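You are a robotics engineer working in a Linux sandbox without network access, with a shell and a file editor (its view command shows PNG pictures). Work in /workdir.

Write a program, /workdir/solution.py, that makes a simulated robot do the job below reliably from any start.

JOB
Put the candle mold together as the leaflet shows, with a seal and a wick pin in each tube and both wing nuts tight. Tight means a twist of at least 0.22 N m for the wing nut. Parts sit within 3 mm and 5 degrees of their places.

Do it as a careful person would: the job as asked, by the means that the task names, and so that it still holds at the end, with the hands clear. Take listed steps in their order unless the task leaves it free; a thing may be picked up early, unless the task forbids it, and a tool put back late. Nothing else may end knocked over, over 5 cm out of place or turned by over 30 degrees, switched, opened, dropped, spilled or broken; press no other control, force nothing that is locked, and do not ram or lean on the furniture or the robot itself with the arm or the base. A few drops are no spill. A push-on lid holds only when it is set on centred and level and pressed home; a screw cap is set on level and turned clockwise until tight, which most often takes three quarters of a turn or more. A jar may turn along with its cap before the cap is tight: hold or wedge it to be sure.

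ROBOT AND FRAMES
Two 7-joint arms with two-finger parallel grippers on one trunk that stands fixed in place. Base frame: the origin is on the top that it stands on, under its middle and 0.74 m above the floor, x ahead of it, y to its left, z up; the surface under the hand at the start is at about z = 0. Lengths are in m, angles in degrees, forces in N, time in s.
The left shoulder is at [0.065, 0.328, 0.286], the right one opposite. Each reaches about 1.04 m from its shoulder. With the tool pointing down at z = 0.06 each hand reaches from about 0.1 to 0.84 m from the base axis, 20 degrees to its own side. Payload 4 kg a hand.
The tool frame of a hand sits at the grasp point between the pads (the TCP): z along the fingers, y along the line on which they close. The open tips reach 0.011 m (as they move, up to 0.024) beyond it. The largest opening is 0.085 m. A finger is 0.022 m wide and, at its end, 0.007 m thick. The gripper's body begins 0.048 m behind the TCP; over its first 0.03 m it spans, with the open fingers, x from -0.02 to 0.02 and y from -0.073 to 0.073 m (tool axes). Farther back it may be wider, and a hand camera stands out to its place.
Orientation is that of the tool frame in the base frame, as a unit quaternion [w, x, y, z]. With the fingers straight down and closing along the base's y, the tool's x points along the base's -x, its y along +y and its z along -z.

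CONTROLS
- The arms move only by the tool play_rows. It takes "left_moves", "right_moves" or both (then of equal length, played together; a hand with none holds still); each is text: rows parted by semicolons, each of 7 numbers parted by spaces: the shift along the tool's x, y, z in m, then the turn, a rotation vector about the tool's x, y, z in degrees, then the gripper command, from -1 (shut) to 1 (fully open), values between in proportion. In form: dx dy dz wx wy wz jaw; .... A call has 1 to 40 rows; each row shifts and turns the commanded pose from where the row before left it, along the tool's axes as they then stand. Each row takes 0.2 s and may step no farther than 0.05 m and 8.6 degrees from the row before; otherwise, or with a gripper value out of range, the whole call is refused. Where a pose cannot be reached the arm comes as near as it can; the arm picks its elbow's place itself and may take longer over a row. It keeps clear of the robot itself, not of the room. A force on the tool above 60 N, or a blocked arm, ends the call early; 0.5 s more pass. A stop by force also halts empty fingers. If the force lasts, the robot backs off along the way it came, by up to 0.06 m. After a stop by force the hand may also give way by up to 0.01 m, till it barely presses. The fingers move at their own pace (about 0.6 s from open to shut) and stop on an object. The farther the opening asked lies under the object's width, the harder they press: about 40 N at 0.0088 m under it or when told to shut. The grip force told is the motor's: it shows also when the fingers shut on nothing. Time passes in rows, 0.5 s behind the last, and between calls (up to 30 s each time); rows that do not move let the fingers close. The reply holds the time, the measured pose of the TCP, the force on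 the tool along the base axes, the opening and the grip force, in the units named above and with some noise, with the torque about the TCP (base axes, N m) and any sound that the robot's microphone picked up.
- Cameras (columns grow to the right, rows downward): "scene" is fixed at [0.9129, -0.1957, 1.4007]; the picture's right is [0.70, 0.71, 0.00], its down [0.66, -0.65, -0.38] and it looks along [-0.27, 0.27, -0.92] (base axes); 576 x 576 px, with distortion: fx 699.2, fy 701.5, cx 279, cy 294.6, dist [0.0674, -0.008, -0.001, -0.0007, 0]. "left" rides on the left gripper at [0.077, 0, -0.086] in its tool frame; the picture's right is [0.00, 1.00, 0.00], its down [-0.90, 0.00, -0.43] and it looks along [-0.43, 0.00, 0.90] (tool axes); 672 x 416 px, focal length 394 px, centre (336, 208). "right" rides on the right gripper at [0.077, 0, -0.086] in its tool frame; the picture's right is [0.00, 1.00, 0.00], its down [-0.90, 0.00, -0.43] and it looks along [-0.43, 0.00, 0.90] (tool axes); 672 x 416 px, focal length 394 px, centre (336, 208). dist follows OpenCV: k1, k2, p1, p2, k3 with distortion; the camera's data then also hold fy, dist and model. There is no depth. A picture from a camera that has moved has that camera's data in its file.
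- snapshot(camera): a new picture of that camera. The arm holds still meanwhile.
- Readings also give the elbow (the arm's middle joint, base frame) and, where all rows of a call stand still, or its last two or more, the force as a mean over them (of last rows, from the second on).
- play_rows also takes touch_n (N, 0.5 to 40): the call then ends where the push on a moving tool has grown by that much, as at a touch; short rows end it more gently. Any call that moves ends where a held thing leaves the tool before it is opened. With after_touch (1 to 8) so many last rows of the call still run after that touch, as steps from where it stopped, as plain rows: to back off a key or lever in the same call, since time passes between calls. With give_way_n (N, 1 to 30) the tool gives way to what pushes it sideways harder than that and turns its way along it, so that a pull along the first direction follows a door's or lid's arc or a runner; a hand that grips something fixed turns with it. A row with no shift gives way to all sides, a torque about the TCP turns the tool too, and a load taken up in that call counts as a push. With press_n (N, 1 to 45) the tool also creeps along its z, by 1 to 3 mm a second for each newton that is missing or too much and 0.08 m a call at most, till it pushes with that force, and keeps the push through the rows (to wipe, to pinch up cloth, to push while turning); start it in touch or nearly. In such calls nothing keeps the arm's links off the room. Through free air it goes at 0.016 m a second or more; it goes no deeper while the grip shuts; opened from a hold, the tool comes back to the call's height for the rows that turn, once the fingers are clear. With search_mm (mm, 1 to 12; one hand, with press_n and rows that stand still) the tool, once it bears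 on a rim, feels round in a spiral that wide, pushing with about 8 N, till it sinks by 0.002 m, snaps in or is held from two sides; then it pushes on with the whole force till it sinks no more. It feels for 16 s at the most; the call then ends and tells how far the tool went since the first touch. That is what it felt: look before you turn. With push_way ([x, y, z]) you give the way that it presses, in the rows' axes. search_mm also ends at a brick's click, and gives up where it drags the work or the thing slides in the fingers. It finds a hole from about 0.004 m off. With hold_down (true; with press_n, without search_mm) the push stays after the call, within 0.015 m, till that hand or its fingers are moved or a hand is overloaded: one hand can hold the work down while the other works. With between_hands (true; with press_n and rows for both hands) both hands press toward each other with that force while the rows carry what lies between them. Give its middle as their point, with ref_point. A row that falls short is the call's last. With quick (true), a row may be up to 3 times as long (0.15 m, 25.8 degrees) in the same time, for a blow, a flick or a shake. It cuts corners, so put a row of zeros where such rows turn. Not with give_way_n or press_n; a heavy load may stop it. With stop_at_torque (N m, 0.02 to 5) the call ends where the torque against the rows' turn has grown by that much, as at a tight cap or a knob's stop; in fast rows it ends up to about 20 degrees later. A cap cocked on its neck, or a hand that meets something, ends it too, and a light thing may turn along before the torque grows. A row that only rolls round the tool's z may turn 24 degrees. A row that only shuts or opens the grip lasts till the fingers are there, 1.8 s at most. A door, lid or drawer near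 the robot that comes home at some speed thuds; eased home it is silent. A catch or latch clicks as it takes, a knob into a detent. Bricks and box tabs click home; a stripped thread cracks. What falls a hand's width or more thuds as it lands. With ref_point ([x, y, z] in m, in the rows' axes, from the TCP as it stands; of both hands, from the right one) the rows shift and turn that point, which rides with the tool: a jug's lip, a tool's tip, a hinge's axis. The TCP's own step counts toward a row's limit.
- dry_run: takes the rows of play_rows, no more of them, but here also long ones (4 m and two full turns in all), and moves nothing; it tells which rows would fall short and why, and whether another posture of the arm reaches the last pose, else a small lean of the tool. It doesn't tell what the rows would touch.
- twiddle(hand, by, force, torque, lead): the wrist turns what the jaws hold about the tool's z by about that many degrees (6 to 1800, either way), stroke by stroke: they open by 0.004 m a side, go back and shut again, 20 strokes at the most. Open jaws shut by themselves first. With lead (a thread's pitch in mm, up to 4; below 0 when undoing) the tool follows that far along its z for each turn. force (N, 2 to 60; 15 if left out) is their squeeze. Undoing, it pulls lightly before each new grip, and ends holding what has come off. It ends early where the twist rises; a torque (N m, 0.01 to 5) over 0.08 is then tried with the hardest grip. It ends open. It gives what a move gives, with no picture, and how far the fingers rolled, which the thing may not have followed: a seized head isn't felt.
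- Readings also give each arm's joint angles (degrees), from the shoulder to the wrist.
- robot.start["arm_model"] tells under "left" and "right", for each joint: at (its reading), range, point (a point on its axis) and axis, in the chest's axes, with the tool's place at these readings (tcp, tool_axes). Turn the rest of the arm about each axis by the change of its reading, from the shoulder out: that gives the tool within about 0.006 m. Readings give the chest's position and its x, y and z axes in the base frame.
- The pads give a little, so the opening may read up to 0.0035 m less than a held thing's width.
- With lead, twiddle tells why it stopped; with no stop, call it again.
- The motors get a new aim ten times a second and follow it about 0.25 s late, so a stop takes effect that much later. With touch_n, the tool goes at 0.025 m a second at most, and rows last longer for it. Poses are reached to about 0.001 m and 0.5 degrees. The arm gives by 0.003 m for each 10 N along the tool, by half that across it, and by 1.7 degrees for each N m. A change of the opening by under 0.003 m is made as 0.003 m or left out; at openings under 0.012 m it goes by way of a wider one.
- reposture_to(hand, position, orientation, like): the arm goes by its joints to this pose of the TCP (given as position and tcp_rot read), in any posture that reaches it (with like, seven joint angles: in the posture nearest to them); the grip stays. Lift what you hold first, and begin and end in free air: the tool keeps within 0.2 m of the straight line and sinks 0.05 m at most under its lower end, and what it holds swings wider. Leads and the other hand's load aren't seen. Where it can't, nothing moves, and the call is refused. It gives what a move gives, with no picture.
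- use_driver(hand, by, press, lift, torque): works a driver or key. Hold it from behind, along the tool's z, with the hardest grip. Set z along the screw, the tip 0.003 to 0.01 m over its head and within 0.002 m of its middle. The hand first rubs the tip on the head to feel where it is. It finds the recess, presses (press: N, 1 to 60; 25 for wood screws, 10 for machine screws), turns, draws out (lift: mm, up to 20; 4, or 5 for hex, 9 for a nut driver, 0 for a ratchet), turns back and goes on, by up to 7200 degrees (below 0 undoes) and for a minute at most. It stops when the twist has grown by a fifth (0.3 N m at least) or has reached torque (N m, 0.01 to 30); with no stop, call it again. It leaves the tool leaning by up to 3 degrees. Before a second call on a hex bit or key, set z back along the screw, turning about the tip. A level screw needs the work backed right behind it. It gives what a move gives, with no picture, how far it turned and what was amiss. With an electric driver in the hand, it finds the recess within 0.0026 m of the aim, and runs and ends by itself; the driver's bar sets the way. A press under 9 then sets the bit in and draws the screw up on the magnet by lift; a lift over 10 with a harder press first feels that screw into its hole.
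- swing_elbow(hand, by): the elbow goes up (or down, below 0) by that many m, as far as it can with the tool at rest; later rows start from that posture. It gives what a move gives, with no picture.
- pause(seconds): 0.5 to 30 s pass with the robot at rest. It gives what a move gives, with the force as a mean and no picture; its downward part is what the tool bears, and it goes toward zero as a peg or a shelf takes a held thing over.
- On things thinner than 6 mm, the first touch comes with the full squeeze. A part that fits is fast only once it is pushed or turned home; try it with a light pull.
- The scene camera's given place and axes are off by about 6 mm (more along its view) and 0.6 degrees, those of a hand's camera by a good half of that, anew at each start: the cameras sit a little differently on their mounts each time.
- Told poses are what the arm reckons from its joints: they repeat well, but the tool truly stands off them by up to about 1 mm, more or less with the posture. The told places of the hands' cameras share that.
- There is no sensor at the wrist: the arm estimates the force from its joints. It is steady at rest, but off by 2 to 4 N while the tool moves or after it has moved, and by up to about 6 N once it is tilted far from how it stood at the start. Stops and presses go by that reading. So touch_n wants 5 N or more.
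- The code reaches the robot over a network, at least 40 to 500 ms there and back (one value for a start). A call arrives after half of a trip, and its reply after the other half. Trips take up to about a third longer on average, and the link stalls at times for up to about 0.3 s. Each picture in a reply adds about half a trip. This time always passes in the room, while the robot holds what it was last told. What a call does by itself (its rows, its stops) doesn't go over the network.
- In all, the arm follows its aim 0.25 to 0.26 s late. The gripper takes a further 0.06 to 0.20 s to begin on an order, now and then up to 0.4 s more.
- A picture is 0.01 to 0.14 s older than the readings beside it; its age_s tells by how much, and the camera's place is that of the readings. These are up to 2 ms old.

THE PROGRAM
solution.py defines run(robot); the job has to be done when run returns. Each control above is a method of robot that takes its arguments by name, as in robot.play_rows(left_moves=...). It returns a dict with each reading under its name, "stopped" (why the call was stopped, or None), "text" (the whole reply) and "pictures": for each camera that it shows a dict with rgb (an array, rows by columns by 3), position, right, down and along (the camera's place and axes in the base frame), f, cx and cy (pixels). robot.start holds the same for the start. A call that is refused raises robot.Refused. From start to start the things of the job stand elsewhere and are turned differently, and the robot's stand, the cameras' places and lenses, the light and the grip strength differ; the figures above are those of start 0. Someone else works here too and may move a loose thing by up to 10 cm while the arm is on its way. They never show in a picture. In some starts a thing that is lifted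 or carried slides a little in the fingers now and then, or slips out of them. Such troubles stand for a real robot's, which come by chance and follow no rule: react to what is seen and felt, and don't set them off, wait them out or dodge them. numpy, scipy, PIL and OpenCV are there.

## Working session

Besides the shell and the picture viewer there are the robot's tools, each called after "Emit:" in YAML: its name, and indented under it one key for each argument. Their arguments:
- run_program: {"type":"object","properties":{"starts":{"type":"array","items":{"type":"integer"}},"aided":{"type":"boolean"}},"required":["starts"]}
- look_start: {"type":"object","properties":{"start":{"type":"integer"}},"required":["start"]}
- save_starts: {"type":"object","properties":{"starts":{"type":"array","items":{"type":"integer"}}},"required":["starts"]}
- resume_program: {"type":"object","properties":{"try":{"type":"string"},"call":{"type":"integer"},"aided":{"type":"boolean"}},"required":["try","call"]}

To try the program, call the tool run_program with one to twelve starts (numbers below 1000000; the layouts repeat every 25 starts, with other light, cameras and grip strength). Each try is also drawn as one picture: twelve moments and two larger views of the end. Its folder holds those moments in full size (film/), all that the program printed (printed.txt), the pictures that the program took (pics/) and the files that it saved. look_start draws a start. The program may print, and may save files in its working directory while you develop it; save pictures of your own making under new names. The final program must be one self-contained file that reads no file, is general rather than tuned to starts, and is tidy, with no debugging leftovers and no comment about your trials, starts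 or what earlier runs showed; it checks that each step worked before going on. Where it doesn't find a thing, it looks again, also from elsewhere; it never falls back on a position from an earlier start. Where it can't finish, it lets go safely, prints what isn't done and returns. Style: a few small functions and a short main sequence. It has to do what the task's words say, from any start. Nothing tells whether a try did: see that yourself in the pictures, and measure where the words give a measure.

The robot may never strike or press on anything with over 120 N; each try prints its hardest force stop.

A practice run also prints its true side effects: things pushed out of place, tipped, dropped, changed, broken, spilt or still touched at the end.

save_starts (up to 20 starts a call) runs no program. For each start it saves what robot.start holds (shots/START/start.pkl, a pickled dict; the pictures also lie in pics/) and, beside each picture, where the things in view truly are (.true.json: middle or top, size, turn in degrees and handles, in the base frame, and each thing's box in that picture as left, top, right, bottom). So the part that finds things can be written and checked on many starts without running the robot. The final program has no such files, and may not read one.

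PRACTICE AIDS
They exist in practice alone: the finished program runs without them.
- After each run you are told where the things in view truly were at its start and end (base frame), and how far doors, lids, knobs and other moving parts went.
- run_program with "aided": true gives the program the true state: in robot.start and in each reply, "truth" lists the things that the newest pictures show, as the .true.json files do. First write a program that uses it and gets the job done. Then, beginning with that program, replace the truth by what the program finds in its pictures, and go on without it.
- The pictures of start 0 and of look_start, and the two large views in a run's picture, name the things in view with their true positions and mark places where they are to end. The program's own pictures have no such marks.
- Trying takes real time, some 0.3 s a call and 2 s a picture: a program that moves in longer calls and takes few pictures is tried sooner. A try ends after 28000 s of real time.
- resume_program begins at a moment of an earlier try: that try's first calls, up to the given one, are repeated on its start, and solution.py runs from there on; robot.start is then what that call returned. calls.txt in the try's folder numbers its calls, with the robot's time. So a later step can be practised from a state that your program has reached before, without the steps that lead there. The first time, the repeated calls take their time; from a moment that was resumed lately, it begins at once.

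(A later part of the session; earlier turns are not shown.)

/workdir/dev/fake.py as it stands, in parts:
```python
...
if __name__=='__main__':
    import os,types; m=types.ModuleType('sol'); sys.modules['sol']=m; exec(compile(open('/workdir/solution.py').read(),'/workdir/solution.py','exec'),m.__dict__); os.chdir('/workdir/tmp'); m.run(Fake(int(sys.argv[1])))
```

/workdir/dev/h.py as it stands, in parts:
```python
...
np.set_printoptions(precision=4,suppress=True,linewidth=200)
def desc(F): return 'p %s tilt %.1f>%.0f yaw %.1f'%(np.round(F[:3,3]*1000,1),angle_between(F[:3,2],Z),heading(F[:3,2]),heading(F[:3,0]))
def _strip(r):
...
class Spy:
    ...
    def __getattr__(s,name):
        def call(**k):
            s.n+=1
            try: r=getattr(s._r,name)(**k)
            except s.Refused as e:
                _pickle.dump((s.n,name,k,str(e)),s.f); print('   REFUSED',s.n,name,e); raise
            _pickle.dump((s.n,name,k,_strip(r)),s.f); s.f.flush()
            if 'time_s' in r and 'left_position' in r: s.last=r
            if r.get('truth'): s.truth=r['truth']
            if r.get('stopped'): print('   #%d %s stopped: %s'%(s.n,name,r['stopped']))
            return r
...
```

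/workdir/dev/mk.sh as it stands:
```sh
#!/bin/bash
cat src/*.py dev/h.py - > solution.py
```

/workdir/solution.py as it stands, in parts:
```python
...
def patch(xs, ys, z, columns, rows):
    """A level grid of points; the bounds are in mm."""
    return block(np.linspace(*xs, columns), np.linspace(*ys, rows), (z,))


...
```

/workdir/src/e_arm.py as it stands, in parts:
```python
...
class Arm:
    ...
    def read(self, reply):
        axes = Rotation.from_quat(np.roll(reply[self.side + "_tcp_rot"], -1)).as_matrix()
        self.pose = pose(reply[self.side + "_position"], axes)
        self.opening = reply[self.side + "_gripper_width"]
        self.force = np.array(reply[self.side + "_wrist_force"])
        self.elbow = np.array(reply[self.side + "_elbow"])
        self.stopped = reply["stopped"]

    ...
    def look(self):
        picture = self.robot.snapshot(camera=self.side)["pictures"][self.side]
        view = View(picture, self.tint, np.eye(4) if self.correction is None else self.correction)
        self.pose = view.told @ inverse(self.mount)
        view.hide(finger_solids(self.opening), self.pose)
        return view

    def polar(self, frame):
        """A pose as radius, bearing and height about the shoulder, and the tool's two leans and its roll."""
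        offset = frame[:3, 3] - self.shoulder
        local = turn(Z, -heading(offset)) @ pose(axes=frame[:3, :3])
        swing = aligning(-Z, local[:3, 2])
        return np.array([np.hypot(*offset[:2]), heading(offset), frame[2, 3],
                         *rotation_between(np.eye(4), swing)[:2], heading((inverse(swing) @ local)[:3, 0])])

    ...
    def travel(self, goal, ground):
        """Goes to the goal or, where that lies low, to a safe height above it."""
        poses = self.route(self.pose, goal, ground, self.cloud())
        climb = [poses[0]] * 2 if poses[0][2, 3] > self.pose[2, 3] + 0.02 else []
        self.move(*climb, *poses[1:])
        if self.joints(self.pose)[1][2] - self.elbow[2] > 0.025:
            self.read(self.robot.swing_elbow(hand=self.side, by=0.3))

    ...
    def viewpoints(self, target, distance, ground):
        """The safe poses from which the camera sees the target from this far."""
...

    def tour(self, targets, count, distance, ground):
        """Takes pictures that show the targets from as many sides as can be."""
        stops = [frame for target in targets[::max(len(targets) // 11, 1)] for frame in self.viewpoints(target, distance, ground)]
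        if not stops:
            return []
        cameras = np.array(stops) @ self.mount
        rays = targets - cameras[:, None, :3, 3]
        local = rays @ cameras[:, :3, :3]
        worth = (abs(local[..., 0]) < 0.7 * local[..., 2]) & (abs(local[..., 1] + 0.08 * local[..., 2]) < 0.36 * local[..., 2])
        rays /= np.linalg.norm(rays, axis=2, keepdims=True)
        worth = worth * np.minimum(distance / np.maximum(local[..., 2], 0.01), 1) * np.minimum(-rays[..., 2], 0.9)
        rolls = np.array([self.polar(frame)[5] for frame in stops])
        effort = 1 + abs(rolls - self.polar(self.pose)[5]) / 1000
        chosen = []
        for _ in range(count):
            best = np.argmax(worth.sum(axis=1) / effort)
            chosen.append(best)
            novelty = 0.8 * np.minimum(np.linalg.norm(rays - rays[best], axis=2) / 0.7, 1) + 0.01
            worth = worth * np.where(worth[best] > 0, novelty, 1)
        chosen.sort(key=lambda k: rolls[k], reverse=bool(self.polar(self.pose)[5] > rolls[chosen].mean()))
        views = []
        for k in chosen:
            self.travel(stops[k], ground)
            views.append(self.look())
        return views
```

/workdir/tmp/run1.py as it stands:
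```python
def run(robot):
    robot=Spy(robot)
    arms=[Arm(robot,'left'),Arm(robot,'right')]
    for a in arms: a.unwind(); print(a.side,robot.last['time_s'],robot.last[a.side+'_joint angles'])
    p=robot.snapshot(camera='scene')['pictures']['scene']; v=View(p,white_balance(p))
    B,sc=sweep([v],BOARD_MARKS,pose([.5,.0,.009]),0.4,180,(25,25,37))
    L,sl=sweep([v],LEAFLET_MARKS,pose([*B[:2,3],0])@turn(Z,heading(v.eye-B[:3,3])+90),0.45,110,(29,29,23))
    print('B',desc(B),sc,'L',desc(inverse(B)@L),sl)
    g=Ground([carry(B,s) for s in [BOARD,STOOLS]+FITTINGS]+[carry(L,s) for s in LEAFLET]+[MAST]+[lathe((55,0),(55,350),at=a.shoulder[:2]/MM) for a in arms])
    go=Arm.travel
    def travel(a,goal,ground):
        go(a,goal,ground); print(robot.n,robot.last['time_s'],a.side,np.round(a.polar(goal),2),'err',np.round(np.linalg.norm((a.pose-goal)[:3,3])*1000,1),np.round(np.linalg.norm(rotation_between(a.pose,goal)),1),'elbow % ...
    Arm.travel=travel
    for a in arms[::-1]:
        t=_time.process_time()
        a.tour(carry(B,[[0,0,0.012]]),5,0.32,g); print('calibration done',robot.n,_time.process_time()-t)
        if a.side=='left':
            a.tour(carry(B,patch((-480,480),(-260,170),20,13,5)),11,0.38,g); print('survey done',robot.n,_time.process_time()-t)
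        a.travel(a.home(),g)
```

View /workdir/tmp/o.png

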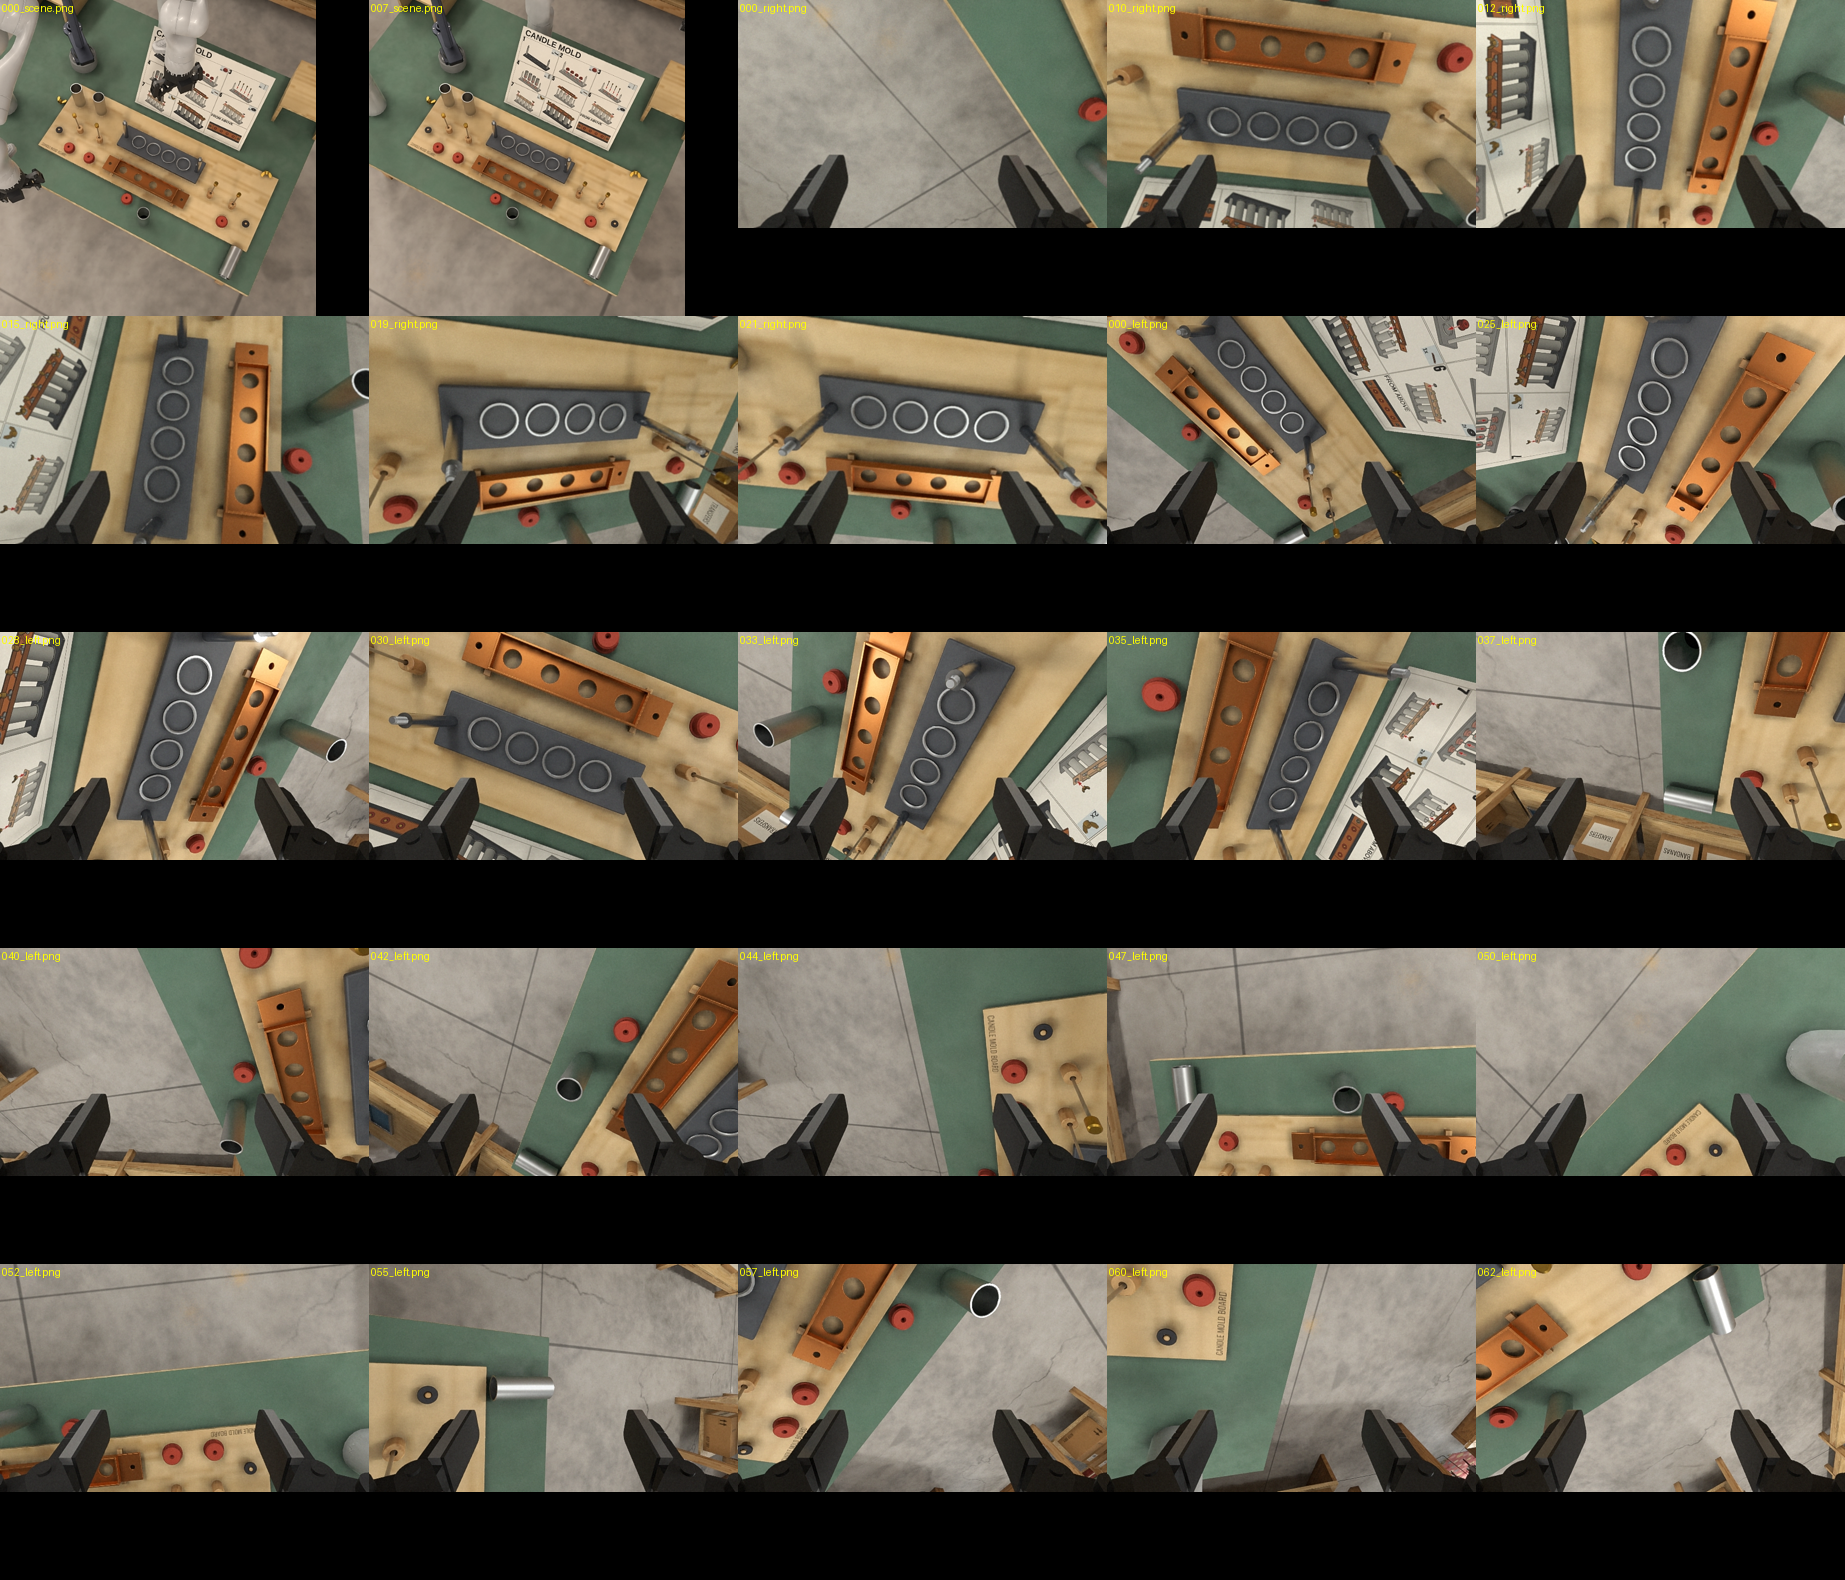

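```bash
cd /workdir; python3 - <<'E'
s=open('src/e_arm.py').read()
a=s.index('    def tour(')
s=s[:a]+'''    def tour(self, targets, count, distance, ground):
        """Takes pictures that show the targets, and the room just above them, from as many sides as can be."""
        aims = 0.8 * targets + 0.2 * targets.mean(axis=0)
        stops = [frame for aim in aims for frame in self.viewpoints(aim, distance, ground)]
        if not stops:
            return []
        cameras = np.array(stops) @ self.mount
        rays = np.vstack([targets, targets + 0.1 * Z]) - cameras[:, None, :3, 3]
        right, down, depth = np.moveaxis(rays @ cameras[:, :3, :3], -1, 0)
        rays /= np.linalg.norm(rays, axis=2, keepdims=True)
        worth = (abs(right) < 0.72 * depth) & (abs(down + 0.1 * depth) < 0.34 * depth)
        worth = worth * distance / np.maximum(depth, distance) * np.clip(-rays[..., 2] - 0.5, 0, 0.35)
        rolls, roll = np.array([self.polar(frame)[5] for frame in stops]), self.polar(self.pose)[5]
        chosen = []
        for _ in range(count):
            best = np.argmax(worth.sum(axis=1) / (1 + abs(rolls - roll) / 1000))
            chosen.append(best)
            novelty = 0.6 * np.minimum(np.linalg.norm(rays - rays[best], axis=2) / 0.7, 1) + 0.01
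            worth = worth * np.where(worth[best] > 0, novelty, 1)
        views = []
        while chosen:
            here = self.polar(self.pose)
            nearest = min(chosen, key=lambda k: np.linalg.norm((self.polar(stops[k]) - here) * (200, 2, 0, 1, 1, 1)))
            chosen.remove(nearest)
            self.travel(stops[nearest], ground)
            views.append(self.look())
        return views
'''
open('src/e_arm.py','w').write(s)
s=open('dev/h.py').read()
s=s.replace("def desc(F)","_LOG=open('dev.txt','w'); _print=print\ndef log(*a): _print(*a,file=_LOG,flush=True)\ndef desc(F)").replace("print('   REFUSED'","log('   REFUSED'").replace("print('   #%d","log('   #%d")
open('dev/h.py','w').write(s)
s=open('tmp/run1.py').read().replace('print(','log(').replace("patch((-480,480),(-260,170),20,13,5)),11,","patch((-470,470),(-250,160),10,9,4)),12,")
open('tmp/run1.py','w').write(s)
E
sed -i "s#exec(compile(open('/workdir/solution.py').read(),'/workdir/solution.py','exec'),m.__dict__); os.chdir('/workdir/tmp');#os.chdir('/workdir/tmp'); exec(compile(open('/workdir/solution.py').read(),'/workdir/solution.py','exec'),m.__dict__);#" dev/fake.py
dev/mk.sh < tmp/run1.py; time python3 dev/fake.py 9; cut -c1-80 tmp/dev.txt | tail -22
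```

```text
calibration done 15 0.13729760499999988
16 23.400000000000002 right [  0.45 -40.     0.42   0.     0.     0.  ] err 0.0 
17 27.800000000000004 left [  0.51 -32.81   0.22   0.     0.     0.06] err 0.0 0
19 29.400000000000006 left [  0.44 -32.82   0.23   0.02 -20.     0.07] err 0.0 0
21 33.00000000000001 left [  0.52 -26.09   0.21   2.32  19.87  83.34] err 0.0 0.
23 35.00000000000001 left [  0.42 -25.58   0.22   0.     0.   112.83] err 0.0 0.
25 42.20000000000001 left [   0.42  -39.86    0.22    0.      0.   -112.89] err 
calibration done 26 0.11646405999999998
27 43.80000000000001 left [   0.45  -52.96    0.28    0.      0.   -110.45] err 
29 45.80000000000001 left [   0.51  -75.19    0.28    0.      0.   -111.59] err 
31 49.20000000000001 left [  0.63 -44.17   0.28   0.     0.   -53.12] err 0.0 0.
33 51.60000000000001 left [  0.67 -66.97   0.29   1.31 -19.96 -26.26] err 0.0 0.
35 54.60000000000001 left [  0.76 -42.52   0.29  -1.13 -19.97  26.77] err 0.0 0.
37 56.80000000000001 left [  0.63 -28.55   0.28   0.     0.     0.06] err 0.0 0.
39 59.000000000000014 left [ 0.6  -8.24  0.28  0.    0.    0.06] err 0.0 0.0 elb
41 61.40000000000001 left [ 0.62 15.88  0.28  0.    0.   26.08] err 0.0 0.0 elbo
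43 64.20000000000002 left [ 0.45 27.92  0.28  0.    0.   79.06] err 0.0 0.0 elbo
45 68.00000000000001 left [  0.29 -17.12   0.29  -2.94 -19.78  21.55] err 0.0 0.
47 72.80000000000001 left [   0.48  -27.56    0.28    0.      0.   -111.07] err 
49 75.20000000000002 left [   0.41    6.49    0.28    0.      0.   -109.51] err 
survey done 50 0.875544034
51 80.00000000000001 left [ 0.45 40.    0.42  0.    0.   -0.  ] err 0.0 0.0 elbo
real	0m2.039s
user	0m2.019s
sys	0m0.192s
```

Emit:
run_program:
  starts: [0,2,4,5,6,7,9,10,13,15,16,23]
  aided: true

```text
start 0: the program ran to its end; ended at 95 s after 52 calls; force stops 0; side effects: none; picture: runs/017_start0/film.png
truly, at the start (base frame, m): mold tube middle [0.356, 0.04, 0.059], turned 52.0 degrees; rubber seal middle [0.437, -0.082, 0.018], turned 9.0 degrees; wick pin middle [0.424, -0.01, 0.077], turned 52.0 degrees; mold tube middle [0.226, -0.064, 0.059], turned -116.0 degrees; rubber seal middle [0.328, -0.023, 0.018], turned -26.0 degrees; wick pin middle [0.376, -0.076, 0.077], turned 52.0 degrees; mold tube middle [0.742, 0.578, 0.05], turned 23.0 degrees; rubber seal middle [0.751, 0.129, 0.009], turned -163.0 degrees; wick pin middle [0.686, 0.33, 0.077], turned 52.0 degrees; mold tube middle [0.738, 0.474, 0.059], turned -59.0 degrees; rubber seal middle [0.614, 0.523, 0.014], turned 70.0 degrees; wick pin middle [0.734, 0.392, 0.077], turned 52.0 degrees; pouring pan middle [0.602, 0.121, 0.025], turned 52.0 degrees; fiber washer middle [0.362, -0.148, 0.021], turned 52.0 degrees; fiber washer middle [0.803, 0.422, 0.021], turned 52.0 degrees; wing nut middle [0.287, -0.194, 0.007], turned 175.0 degrees
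truly, at the end (base frame, m): mold tube middle [0.356, 0.04, 0.059], turned 52.0 degrees; rubber seal middle [0.437, -0.082, 0.018], turned 9.0 degrees; wick pin middle [0.424, -0.01, 0.077], turned 52.0 degrees; mold tube middle [0.226, -0.064, 0.059], turned -116.0 degrees; rubber seal middle [0.328, -0.023, 0.018], turned -26.0 degrees; wick pin middle [0.376, -0.076, 0.077], turned 52.0 degrees; mold tube middle [0.742, 0.578, 0.05], turned 23.0 degrees; rubber seal middle [0.751, 0.129, 0.009], turned -163.0 degrees; wick pin middle [0.686, 0.33, 0.077], turned 52.0 degrees; mold tube middle [0.738, 0.474, 0.059], turned -59.0 degrees; rubber seal middle [0.614, 0.523, 0.014], turned 70.0 degrees; wick pin middle [0.734, 0.392, 0.077], turned 52.0 degrees; pouring pan middle [0.602, 0.121, 0.025], turned 52.0 degrees; fiber washer middle [0.362, -0.148, 0.021], turned 52.0 degrees; fiber washer middle [0.803, 0.422, 0.021], turned 52.0 degrees; wing nut middle [0.287, -0.194, 0.007], turned 175.0 degrees

start 2: the program ran to its end; ended at 106 s after 53 calls; force stops 0; side effects: none; picture: runs/017_start2/film.png
truly, at the start (base frame, m): mold tube middle [0.134, -0.066, 0.059], turned -69.0 degrees; rubber seal middle [0.344, -0.177, 0.018], turned 78.0 degrees; wick pin middle [0.343, -0.087, 0.077], turned 34.0 degrees; mold tube middle [0.203, -0.322, 0.05], turned -42.0 degrees; rubber seal middle [0.294, -0.248, 0.018], turned 81.0 degrees; wick pin middle [0.277, -0.134, 0.077], turned 34.0 degrees; mold tube middle [0.659, 0.215, 0.059], turned 70.0 degrees; rubber seal middle [0.752, 0.33, 0.018], turned -118.0 degrees; wick pin middle [0.697, 0.156, 0.077], turned 34.0 degrees; mold tube middle [0.66, 0.312, 0.059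], turned -114.0 degrees; rubber seal middle [0.74, 0.012, 0.009], turned 26.0 degrees; wick pin middle [0.761, 0.201, 0.077], turned 34.0 degrees; pouring pan middle [0.577, -0.016, 0.025], turned -144.0 degrees; fiber washer middle [0.242, -0.199, 0.021], turned 34.0 degrees; fiber washer middle [0.836, 0.208, 0.021], turned 34.0 degrees; wing nut middle [0.121, -0.189, 0.007], turned -130.0 degrees
truly, at the end (base frame, m): mold tube middle [0.134, -0.066, 0.059], turned -69.0 degrees; rubber seal middle [0.344, -0.177, 0.018], turned 78.0 degrees; wick pin middle [0.343, -0.087, 0.077], turned 34.0 degrees; mold tube middle [0.203, -0.322, 0.05], turned -42.0 degrees; rubber seal middle [0.294, -0.248, 0.018], turned 81.0 degrees; wick pin middle [0.277, -0.134, 0.077], turned 34.0 degrees; mold tube middle [0.659, 0.215, 0.059], turned 70.0 degrees; rubber seal middle [0.752, 0.33, 0.018], turned -118.0 degrees; wick pin middle [0.697, 0.156, 0.077], turned 34.0 degrees; mold tube middle [0.66, 0.312, 0.059], turned -114.0 degrees; rubber seal middle [0.74, 0.012, 0.009], turned 26.0 degrees; wick pin middle [0.761, 0.201, 0.077], turned 34.0 degrees; pouring pan middle [0.577, -0.016, 0.025], turned -144.0 degrees; fiber washer middle [0.242, -0.199, 0.021], turned 34.0 degrees; fiber washer middle [0.836, 0.208, 0.021], turned 34.0 degrees; wing nut middle [0.121, -0.189, 0.007], turned -130.0 degrees

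start 4: the program ran to its end; ended at 109 s after 52 calls; force stops 0; side effects: none; picture: runs/017_start4/film.png
truly, at the start (base frame, m): mold tube middle [0.271, -0.343, 0.019], turned 175.0 degrees; rubber seal middle [0.377, -0.152, 0.018], turned 9.0 degrees; wick pin middle [0.346, -0.089, 0.077], turned 36.0 degrees; mold tube middle [0.197, -0.041, 0.059], turned -30.0 degrees; rubber seal middle [0.324, -0.198, 0.018], turned 36.0 degrees; wick pin middle [0.281, -0.138, 0.077], turned 36.0 degrees; mold tube middle [0.64, 0.414, 0.05], turned -35.0 degrees; rubber seal middle [0.848, 0.289, 0.014], turned 173.0 degrees; wick pin middle [0.693, 0.164, 0.077], turned 36.0 degrees; mold tube middle [0.713, 0.346, 0.059], turned 175.0 degrees; rubber seal middle [0.697, -0.043, 0.009], turned -86.0 degrees; wick pin middle [0.756, 0.211, 0.077], turned 36.0 degrees; pouring pan middle [0.554, -0.012, 0.025], turned 36.0 degrees; fiber washer middle [0.248, -0.203, 0.021], turned 36.0 degrees; fiber washer middle [0.831, 0.22, 0.021], turned 36.0 degrees; wing nut middle [0.183, -0.192, 0.009], turned -166.0 degrees
truly, at the end (base frame, m): mold tube middle [0.271, -0.343, 0.019], turned 175.0 degrees; rubber seal middle [0.377, -0.152, 0.018], turned 9.0 degrees; wick pin middle [0.346, -0.089, 0.077], turned 36.0 degrees; mold tube middle [0.197, -0.041, 0.059], turned -30.0 degrees; rubber seal middle [0.324, -0.198, 0.018], turned 36.0 degrees; wick pin middle [0.281, -0.138, 0.077], turned 36.0 degrees; mold tube middle [0.64, 0.414, 0.05], turned -35.0 degrees; rubber seal middle [0.848, 0.289, 0.014], turned 173.0 degrees; wick pin middle [0.693, 0.164, 0.077], turned 36.0 degrees; mold tube middle [0.713, 0.346, 0.059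], turned 175.0 degrees; rubber seal middle [0.697, -0.043, 0.009], turned -86.0 degrees; wick pin middle [0.756, 0.211, 0.077], turned 36.0 degrees; pouring pan middle [0.554, -0.012, 0.025], turned 36.0 degrees; fiber washer middle [0.248, -0.203, 0.021], turned 36.0 degrees; fiber washer middle [0.831, 0.22, 0.021], turned 36.0 degrees; wing nut middle [0.183, -0.192, 0.009], turned -166.0 degrees

start 5: the program ran to its end; ended at 106 s after 52 calls; force stops 0; side effects: none; picture: runs/017_start5/film.png
truly, at the start (base frame, m): mold tube middle [0.114, -0.173, 0.019], turned -44.0 degrees; rubber seal middle [0.262, -0.085, 0.018], turned -17.0 degrees; wick pin middle [0.363, -0.069, 0.077], turned 46.0 degrees; mold tube middle [0.33, -0.172, 0.059], turned 58.0 degrees; wick pin middle [0.307, -0.129, 0.077], turned 46.0 degrees; mold tube middle [0.826, 0.378, 0.05], turned 169.0 degrees; rubber seal middle [0.606, -0.059, 0.009], turned 101.0 degrees; wick pin middle [0.661, 0.241, 0.077], turned 46.0 degrees; mold tube middle [0.651, 0.419, 0.059], turned 70.0 degrees; rubber seal middle [0.864, 0.317, 0.014], turned -164.0 degrees; wick pin middle [0.715, 0.297, 0.077], turned 46.0 degrees; pouring pan middle [0.554, 0.043, 0.025], turned 46.0 degrees; fiber washer middle [0.286, -0.199, 0.021], turned 46.0 degrees; fiber washer middle [0.787, 0.319, 0.021], turned 46.0 degrees; wing nut middle [0.193, -0.058, 0.015], turned -74.0 degrees; wing nut middle [0.798, 0.148, 0.007], turned 147.0 degrees
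truly, at the end (base frame, m): mold tube middle [0.114, -0.173, 0.019], turned -44.0 degrees; rubber seal middle [0.262, -0.085, 0.018], turned -17.0 degrees; wick pin middle [0.363, -0.069, 0.077], turned 46.0 degrees; mold tube middle [0.33, -0.172, 0.059], turned 58.0 degrees; rubber seal middle [0.264, 0.019, 0.018], turned -135.0 degrees; wick pin middle [0.307, -0.129, 0.077], turned 46.0 degrees; mold tube middle [0.826, 0.378, 0.05], turned 169.0 degrees; rubber seal middle [0.606, -0.059, 0.009], turned 101.0 degrees; wick pin middle [0.661, 0.241, 0.077], turned 46.0 degrees; mold tube middle [0.651, 0.419, 0.059], turned 70.0 degrees; rubber seal middle [0.864, 0.317, 0.014], turned -164.0 degrees; wick pin middle [0.715, 0.297, 0.077], turned 46.0 degrees; pouring pan middle [0.554, 0.043, 0.025], turned 46.0 degrees; fiber washer middle [0.286, -0.199, 0.021], turned 46.0 degrees; fiber washer middle [0.787, 0.319, 0.021], turned 46.0 degrees; wing nut middle [0.193, -0.058, 0.015], turned -74.0 degrees

start 6: the program ran to its end; ended at 114 s after 53 calls; force stops 0; side effects: none; picture: runs/017_start6/film.png
truly, at the start (base frame, m): mold tube middle [0.161, -0.075, 0.059], turned -56.0 degrees; rubber seal middle [0.38, -0.122, 0.018], turned 39.0 degrees; wick pin middle [0.334, -0.062, 0.077], turned 39.0 degrees; mold tube middle [0.223, -0.016, 0.059], turned -132.0 degrees; rubber seal middle [0.318, -0.172, 0.018], turned 39.0 degrees; wick pin middle [0.272, -0.115, 0.077], turned 39.0 degrees; mold tube middle [0.894, 0.167, 0.02], turned 38.0 degrees; rubber seal middle [0.765, 0.203, 0.018], turned -100.0 degrees; wick pin middle [0.669, 0.208, 0.077], turned 39.0 degrees; mold tube middle [0.656, -0.032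, 0.05], turned 100.0 degrees; rubber seal middle [0.566, -0.056, 0.009], turned 83.0 degrees; wick pin middle [0.729, 0.257, 0.077], turned 39.0 degrees; pouring pan middle [0.538, 0.025, 0.025], turned 39.0 degrees; fiber washer middle [0.242, -0.181, 0.021], turned 39.0 degrees; fiber washer middle [0.803, 0.27, 0.021], turned 39.0 degrees; wing nut middle [0.126, -0.136, 0.007], turned -142.0 degrees
truly, at the end (base frame, m): mold tube middle [0.161, -0.075, 0.059], turned -56.0 degrees; rubber seal middle [0.38, -0.122, 0.018], turned 39.0 degrees; wick pin middle [0.334, -0.062, 0.077], turned 39.0 degrees; mold tube middle [0.223, -0.016, 0.059], turned -132.0 degrees; rubber seal middle [0.318, -0.172, 0.018], turned 39.0 degrees; wick pin middle [0.272, -0.115, 0.077], turned 39.0 degrees; mold tube middle [0.894, 0.167, 0.02], turned 38.0 degrees; rubber seal middle [0.765, 0.203, 0.018], turned -100.0 degrees; wick pin middle [0.669, 0.208, 0.077], turned 39.0 degrees; mold tube middle [0.656, -0.032, 0.05], turned 100.0 degrees; rubber seal middle [0.566, -0.056, 0.009], turned 83.0 degrees; wick pin middle [0.729, 0.257, 0.077], turned 39.0 degrees; pouring pan middle [0.538, 0.025, 0.025], turned 39.0 degrees; fiber washer middle [0.242, -0.181, 0.021], turned 39.0 degrees; fiber washer middle [0.803, 0.27, 0.021], turned 39.0 degrees; wing nut middle [0.126, -0.136, 0.007], turned -142.0 degrees

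start 7: the program ran to its end; ended at 106 s after 53 calls; force stops 0; side effects: none; picture: runs/017_start7/film.png
truly, at the start (base frame, m): mold tube middle [0.237, -0.027, 0.059], turned 34.0 degrees; rubber seal middle [0.225, -0.268, 0.018], turned -135.0 degrees; wick pin middle [0.286, -0.096, 0.077], turned 34.0 degrees; mold tube middle [0.059, -0.227, 0.05], turned -7.0 degrees; rubber seal middle [0.339, -0.194, 0.018], turned 111.0 degrees; mold tube middle [0.66, 0.353, 0.059], turned 38.0 degrees; rubber seal middle [0.761, 0.114, 0.018], turned 13.0 degrees; wick pin middle [0.642, 0.145, 0.077], turned 34.0 degrees; mold tube middle [0.775, 0.351, 0.05], turned -39.0 degrees; rubber seal middle [0.702, -0.026, 0.009], turned 20.0 degrees; wick pin middle [0.706, 0.189, 0.077], turned 34.0 degrees; pouring pan middle [0.496, -0.027, 0.025], turned 34.0 degrees; fiber washer middle [0.184, -0.207, 0.021], turned 34.0 degrees; fiber washer middle [0.781, 0.196, 0.021], turned 34.0 degrees; wing nut middle [0.836, 0.082, 0.007], turned 168.0 degrees; candle mold base middle [0.432, 0.069, 0.076], turned 34.0 degrees
truly, at the end (base frame, m): mold tube middle [0.237, -0.027, 0.059], turned 34.0 degrees; rubber seal middle [0.225, -0.268, 0.018], turned -135.0 degrees; wick pin middle [0.286, -0.096, 0.077], turned 34.0 degrees; mold tube middle [0.059, -0.227, 0.05], turned -7.0 degrees; rubber seal middle [0.339, -0.194, 0.018], turned 111.0 degrees; wick pin middle [0.219, -0.143, 0.077], turned 34.0 degrees; mold tube middle [0.66, 0.353, 0.059], turned 38.0 degrees; rubber seal middle [0.761, 0.114, 0.018], turned 13.0 degrees; wick pin middle [0.642, 0.145, 0.077], turned 34.0 degrees; mold tube middle [0.775, 0.351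, 0.05], turned -39.0 degrees; rubber seal middle [0.702, -0.026, 0.009], turned 20.0 degrees; wick pin middle [0.706, 0.189, 0.077], turned 34.0 degrees; pouring pan middle [0.496, -0.027, 0.025], turned 34.0 degrees; fiber washer middle [0.184, -0.207, 0.021], turned 34.0 degrees; fiber washer middle [0.781, 0.196, 0.021], turned 34.0 degrees; wing nut middle [0.052, -0.127, 0.007], turned 41.0 degrees

start 9: the program ran to its end; ended at 104 s after 52 calls; force stops 0; side effects: none; picture: runs/017_start9/film.png
truly, at the start (base frame, m): mold tube middle [0.305, -0.389, 0.05], turned 158.0 degrees; rubber seal middle [0.556, -0.245, 0.018], turned -79.0 degrees; wick pin middle [0.459, -0.145, 0.077], turned 81.0 degrees; mold tube middle [0.357, -0.191, 0.059], turned -108.0 degrees; rubber seal middle [0.483, -0.378, 0.009], turned 176.0 degrees; wick pin middle [0.449, -0.226, 0.077], turned 81.0 degrees; mold tube middle [0.699, 0.182, 0.05], turned 53.0 degrees; rubber seal middle [0.388, 0.412, 0.018], turned 5.0 degrees; wick pin middle [0.524, 0.28, 0.077], turned 81.0 degrees; mold tube middle [0.703, 0.271, 0.05], turned 103.0 degrees; rubber seal middle [0.44, 0.473, 0.018], turned 1.0 degrees; wick pin middle [0.536, 0.358, 0.077], turned 81.0 degrees; pouring pan middle [0.551, 0.057, 0.025], turned 81.0 degrees; fiber washer middle [0.472, -0.295, 0.021], turned 81.0 degrees; fiber washer middle [0.582, 0.417, 0.021], turned 81.0 degrees; wing nut middle [0.346, -0.26, 0.015], turned -164.0 degrees
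truly, at the end (base frame, m): mold tube middle [0.305, -0.389, 0.05], turned 158.0 degrees; rubber seal middle [0.556, -0.245, 0.018], turned -79.0 degrees; wick pin middle [0.459, -0.145, 0.077], turned 81.0 degrees; mold tube middle [0.357, -0.191, 0.059], turned -108.0 degrees; rubber seal middle [0.483, -0.378, 0.009], turned 176.0 degrees; wick pin middle [0.449, -0.226, 0.077], turned 81.0 degrees; mold tube middle [0.699, 0.182, 0.05], turned 53.0 degrees; rubber seal middle [0.388, 0.412, 0.018], turned 5.0 degrees; wick pin middle [0.524, 0.28, 0.077], turned 81.0 degrees; mold tube middle [0.703, 0.271, 0.05], turned 103.0 degrees; rubber seal middle [0.44, 0.473, 0.018], turned 1.0 degrees; wick pin middle [0.536, 0.358, 0.077], turned 81.0 degrees; pouring pan middle [0.551, 0.057, 0.025], turned 81.0 degrees; fiber washer middle [0.472, -0.295, 0.021], turned 81.0 degrees; fiber washer middle [0.582, 0.417, 0.021], turned 81.0 degrees; wing nut middle [0.346, -0.26, 0.015], turned -164.0 degrees

start 10: the program ran to its end; ended at 104 s after 53 calls; force stops 0; side effects: none; picture: runs/017_start10/film.png
truly, at the start (base frame, m): mold tube middle [0.245, -0.051, 0.059], turned -174.0 degrees; rubber seal middle [0.163, -0.149, 0.018], turned -99.0 degrees; wick pin middle [0.364, -0.114, 0.077], turned 53.0 degrees; mold tube middle [0.265, -0.148, 0.059], turned 117.0 degrees; rubber seal middle [0.34, -0.323, 0.018], turned 88.0 degrees; mold tube middle [0.694, 0.384, 0.059], turned 102.0 degrees; rubber seal middle [0.572, 0.426, 0.018], turned -122.0 degrees; wick pin middle [0.621, 0.23, 0.077], turned 53.0 degrees; mold tube middle [0.795, 0.373, 0.05], turned 53.0 degrees; rubber seal middle [0.64, 0.465,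 0.013], turned 107.0 degrees; wick pin middle [0.668, 0.293, 0.077], turned 53.0 degrees; pouring pan middle [0.563, -0.028, 0.02], turned -125.0 degrees; fiber washer middle [0.736, 0.323, 0.021], turned 53.0 degrees; wing nut middle [0.792, 0.296, 0.015], turned -134.0 degrees; candle mold base middle [0.448, 0.089, 0.076], turned 53.0 degrees; candle mold board middle [0.472, 0.071, 0.02], turned 53.0 degrees
truly, at the end (base frame, m): mold tube middle [0.245, -0.051, 0.059], turned -174.0 degrees; rubber seal middle [0.163, -0.149, 0.018], turned -99.0 degrees; wick pin middle [0.364, -0.114, 0.077], turned 53.0 degrees; mold tube middle [0.265, -0.148, 0.059], turned 117.0 degrees; rubber seal middle [0.34, -0.323, 0.018], turned 88.0 degrees; wick pin middle [0.316, -0.181, 0.077], turned 53.0 degrees; mold tube middle [0.694, 0.384, 0.059], turned 102.0 degrees; rubber seal middle [0.572, 0.426, 0.018], turned -122.0 degrees; wick pin middle [0.621, 0.23, 0.077], turned 53.0 degrees; mold tube middle [0.795, 0.373, 0.05], turned 53.0 degrees; rubber seal middle [0.64, 0.465, 0.013], turned 107.0 degrees; wick pin middle [0.668, 0.293, 0.077], turned 53.0 degrees; pouring pan middle [0.563, -0.028, 0.02], turned -125.0 degrees; fiber washer middle [0.304, -0.253, 0.021], turned 53.0 degrees; fiber washer middle [0.736, 0.323, 0.021], turned 53.0 degrees; wing nut middle [0.163, -0.228, 0.007], turned 45.0 degrees

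start 13: the program ran to its end; ended at 100 s after 53 calls; force stops 0; side effects: none; picture: runs/017_start13/film.png
truly, at the start (base frame, m): mold tube middle [0.264, 0.032, 0.059], turned -112.0 degrees; rubber seal middle [0.247, -0.163, 0.018], turned -14.0 degrees; wick pin middle [0.383, -0.038, 0.077], turned 52.0 degrees; mold tube middle [0.311, -0.032, 0.059], turned -107.0 degrees; rubber seal middle [0.179, -0.109, 0.018], turned -74.0 degrees; wick pin middle [0.335, -0.104, 0.077], turned 52.0 degrees; mold tube middle [0.597, 0.495, 0.059], turned 151.0 degrees; rubber seal middle [0.686, 0.05, 0.009], turned 68.0 degrees; wick pin middle [0.647, 0.301, 0.077], turned 52.0 degrees; mold tube middle [0.792, 0.224, 0.05], turned -77.0 degrees; rubber seal middle [0.842, 0.375, 0.018], turned -109.0 degrees; wick pin middle [0.694, 0.363, 0.077], turned 52.0 degrees; pouring pan middle [0.562, 0.093, 0.025], turned 52.0 degrees; fiber washer middle [0.321, -0.176, 0.021], turned 52.0 degrees; fiber washer middle [0.763, 0.392, 0.021], turned 52.0 degrees; wing nut middle [0.387, -0.186, 0.016], turned -57.0 degrees
truly, at the end (base frame, m): mold tube middle [0.264, 0.032, 0.059], turned -112.0 degrees; rubber seal middle [0.247, -0.163, 0.018], turned -14.0 degrees; wick pin middle [0.383, -0.038, 0.077], turned 52.0 degrees; mold tube middle [0.311, -0.032, 0.059], turned -107.0 degrees; rubber seal middle [0.179, -0.109, 0.018], turned -74.0 degrees; wick pin middle [0.335, -0.104, 0.077], turned 52.0 degrees; mold tube middle [0.597, 0.495, 0.059], turned 151.0 degrees; rubber seal middle [0.686, 0.05, 0.009], turned 68.0 degrees; wick pin middle [0.647, 0.301, 0.077], turned 52.0 degrees; mold tube middle [0.792,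 0.224, 0.05], turned -77.0 degrees; rubber seal middle [0.842, 0.375, 0.018], turned -109.0 degrees; wick pin middle [0.694, 0.363, 0.077], turned 52.0 degrees; pouring pan middle [0.562, 0.093, 0.025], turned 52.0 degrees; fiber washer middle [0.321, -0.176, 0.021], turned 52.0 degrees; fiber washer middle [0.763, 0.392, 0.021], turned 52.0 degrees; wing nut middle [0.387, -0.186, 0.016], turned -57.0 degrees

start 15: the program ran to its end; ended at 105 s after 52 calls; force stops 0; side effects: none; picture: runs/017_start15/film.png
truly, at the start (base frame, m): mold tube middle [0.239, -0.048, 0.059], turned -89.0 degrees; rubber seal middle [0.064, -0.155, 0.009], turned -69.0 degrees; wick pin middle [0.289, -0.089, 0.077], turned 44.0 degrees; mold tube middle [0.171, -0.084, 0.059], turned 44.0 degrees; rubber seal middle [0.114, -0.219, 0.009], turned -15.0 degrees; wick pin middle [0.231, -0.147, 0.077], turned 44.0 degrees; mold tube middle [0.512, 0.306, 0.059], turned -179.0 degrees; rubber seal middle [0.732, 0.15, 0.013], turned 119.0 degrees; wick pin middle [0.599, 0.208, 0.077], turned 44.0 degrees; mold tube middle [0.492, 0.417, 0.019], turned 43.0 degrees; rubber seal middle [0.805, 0.185, 0.009], turned 139.0 degrees; wick pin middle [0.656, 0.262, 0.077], turned 44.0 degrees; pouring pan middle [0.503, 0.014, 0.025], turned -122.0 degrees; fiber washer middle [0.207, -0.216, 0.021], turned 44.0 degrees; fiber washer middle [0.728, 0.281, 0.021], turned 44.0 degrees; wing nut middle [0.286, -0.2, 0.015], turned 87.0 degrees
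truly, at the end (base frame, m): mold tube middle [0.239, -0.048, 0.059], turned -89.0 degrees; rubber seal middle [0.064, -0.155, 0.009], turned -69.0 degrees; wick pin middle [0.289, -0.089, 0.077], turned 44.0 degrees; mold tube middle [0.171, -0.084, 0.059], turned 44.0 degrees; rubber seal middle [0.114, -0.219, 0.009], turned -15.0 degrees; wick pin middle [0.231, -0.147, 0.077], turned 44.0 degrees; mold tube middle [0.512, 0.306, 0.059], turned -179.0 degrees; rubber seal middle [0.732, 0.15, 0.013], turned 119.0 degrees; wick pin middle [0.599, 0.208, 0.077], turned 44.0 degrees; mold tube middle [0.492, 0.417, 0.019], turned 43.0 degrees; rubber seal middle [0.805, 0.185, 0.009], turned 139.0 degrees; wick pin middle [0.656, 0.262, 0.077], turned 44.0 degrees; pouring pan middle [0.503, 0.014, 0.025], turned -122.0 degrees; fiber washer middle [0.207, -0.216, 0.021], turned 44.0 degrees; fiber washer middle [0.728, 0.281, 0.021], turned 44.0 degrees; wing nut middle [0.286, -0.2, 0.015], turned 87.0 degrees

start 16: the program ran to its end; ended at 107 s after 53 calls; force stops 0; side effects: none; picture: runs/017_start16/film.png
truly, at the start (base frame, m): mold tube middle [0.538, -0.173, 0.059], turned 89.0 degrees; rubber seal middle [0.489, -0.244, 0.018], turned 92.0 degrees; wick pin middle [0.449, -0.152, 0.077], turned 76.0 degrees; mold tube middle [0.498, -0.388, 0.05], turned -22.0 degrees; rubber seal middle [0.325, -0.301, 0.018], turned 158.0 degrees; wick pin middle [0.431, -0.232, 0.077], turned 76.0 degrees; mold tube middle [0.67, 0.045, 0.05], turned -12.0 degrees; rubber seal middle [0.495, 0.325, 0.018], turned -170.0 degrees; wick pin middle [0.552, 0.265, 0.077], turned 76.0 degrees; mold tube middle [0.717, 0.259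, 0.05], turned -46.0 degrees; rubber seal middle [0.687, 0.114, 0.009], turned -14.0 degrees; wick pin middle [0.571, 0.341, 0.077], turned 76.0 degrees; pouring pan middle [0.55, 0.047, 0.025], turned -99.0 degrees; fiber washer middle [0.447, -0.303, 0.021], turned 76.0 degrees; fiber washer middle [0.622, 0.395, 0.021], turned 76.0 degrees; wing nut middle [0.355, -0.37, 0.007], turned 111.0 degrees
truly, at the end (base frame, m): mold tube middle [0.538, -0.173, 0.059], turned 89.0 degrees; rubber seal middle [0.489, -0.244, 0.018], turned 92.0 degrees; wick pin middle [0.449, -0.152, 0.077], turned 76.0 degrees; mold tube middle [0.498, -0.388, 0.05], turned -22.0 degrees; rubber seal middle [0.325, -0.301, 0.018], turned 158.0 degrees; wick pin middle [0.431, -0.232, 0.077], turned 76.0 degrees; mold tube middle [0.67, 0.045, 0.05], turned -12.0 degrees; rubber seal middle [0.495, 0.325, 0.018], turned -170.0 degrees; wick pin middle [0.552, 0.265, 0.077], turned 76.0 degrees; mold tube middle [0.717, 0.259, 0.05], turned -46.0 degrees; rubber seal middle [0.687, 0.114, 0.009], turned -14.0 degrees; wick pin middle [0.571, 0.341, 0.077], turned 76.0 degrees; pouring pan middle [0.55, 0.047, 0.025], turned -99.0 degrees; fiber washer middle [0.447, -0.303, 0.021], turned 76.0 degrees; fiber washer middle [0.622, 0.395, 0.021], turned 76.0 degrees; wing nut middle [0.355, -0.37, 0.007], turned 111.0 degrees

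start 23: the program ran to its end; ended at 105 s after 53 calls; force stops 0; side effects: none; picture: runs/017_start23/film.png
truly, at the start (base frame, m): mold tube middle [0.346, -0.198, 0.059], turned -26.0 degrees; rubber seal middle [0.234, -0.036, 0.018], turned -88.0 degrees; wick pin middle [0.361, -0.071, 0.077], turned 38.0 degrees; mold tube middle [0.15, -0.068, 0.059], turned 140.0 degrees; rubber seal middle [0.143, -0.188, 0.009], turned -133.0 degrees; wick pin middle [0.299, -0.124, 0.077], turned 38.0 degrees; mold tube middle [0.669, 0.38, 0.059], turned 127.0 degrees; rubber seal middle [0.806, 0.04, 0.009], turned -116.0 degrees; wick pin middle [0.698, 0.196, 0.077], turned 38.0 degrees; mold tube middle [0.63, 0.337, 0.059], turned -51.0 degrees; rubber seal middle [0.778, 0.398, 0.016], turned 3.0 degrees; wick pin middle [0.759, 0.245, 0.077], turned 38.0 degrees; pouring pan middle [0.594, -0.023, 0.022], turned -149.0 degrees; fiber washer middle [0.833, 0.257, 0.021], turned 38.0 degrees; wing nut middle [0.249, -0.247, 0.008], turned -134.0 degrees; wing nut middle [0.917, 0.226, 0.007], turned -80.0 degrees
truly, at the end (base frame, m): mold tube middle [0.346, -0.198, 0.059], turned -26.0 degrees; rubber seal middle [0.234, -0.036, 0.018], turned -88.0 degrees; wick pin middle [0.361, -0.071, 0.077], turned 38.0 degrees; mold tube middle [0.15, -0.068, 0.059], turned 140.0 degrees; rubber seal middle [0.143, -0.188, 0.009], turned -133.0 degrees; wick pin middle [0.299, -0.124, 0.077], turned 38.0 degrees; mold tube middle [0.669, 0.38, 0.059], turned 127.0 degrees; rubber seal middle [0.806, 0.04, 0.009], turned -116.0 degrees; wick pin middle [0.698, 0.196, 0.077], turned 38.0 degrees; mold tube middle [0.63, 0.337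, 0.059], turned -51.0 degrees; rubber seal middle [0.778, 0.398, 0.016], turned 3.0 degrees; wick pin middle [0.759, 0.245, 0.077], turned 38.0 degrees; pouring pan middle [0.594, -0.023, 0.022], turned -149.0 degrees; fiber washer middle [0.268, -0.19, 0.021], turned 38.0 degrees; fiber washer middle [0.833, 0.257, 0.021], turned 38.0 degrees; wing nut middle [0.249, -0.247, 0.008], turned -134.0 degrees
```

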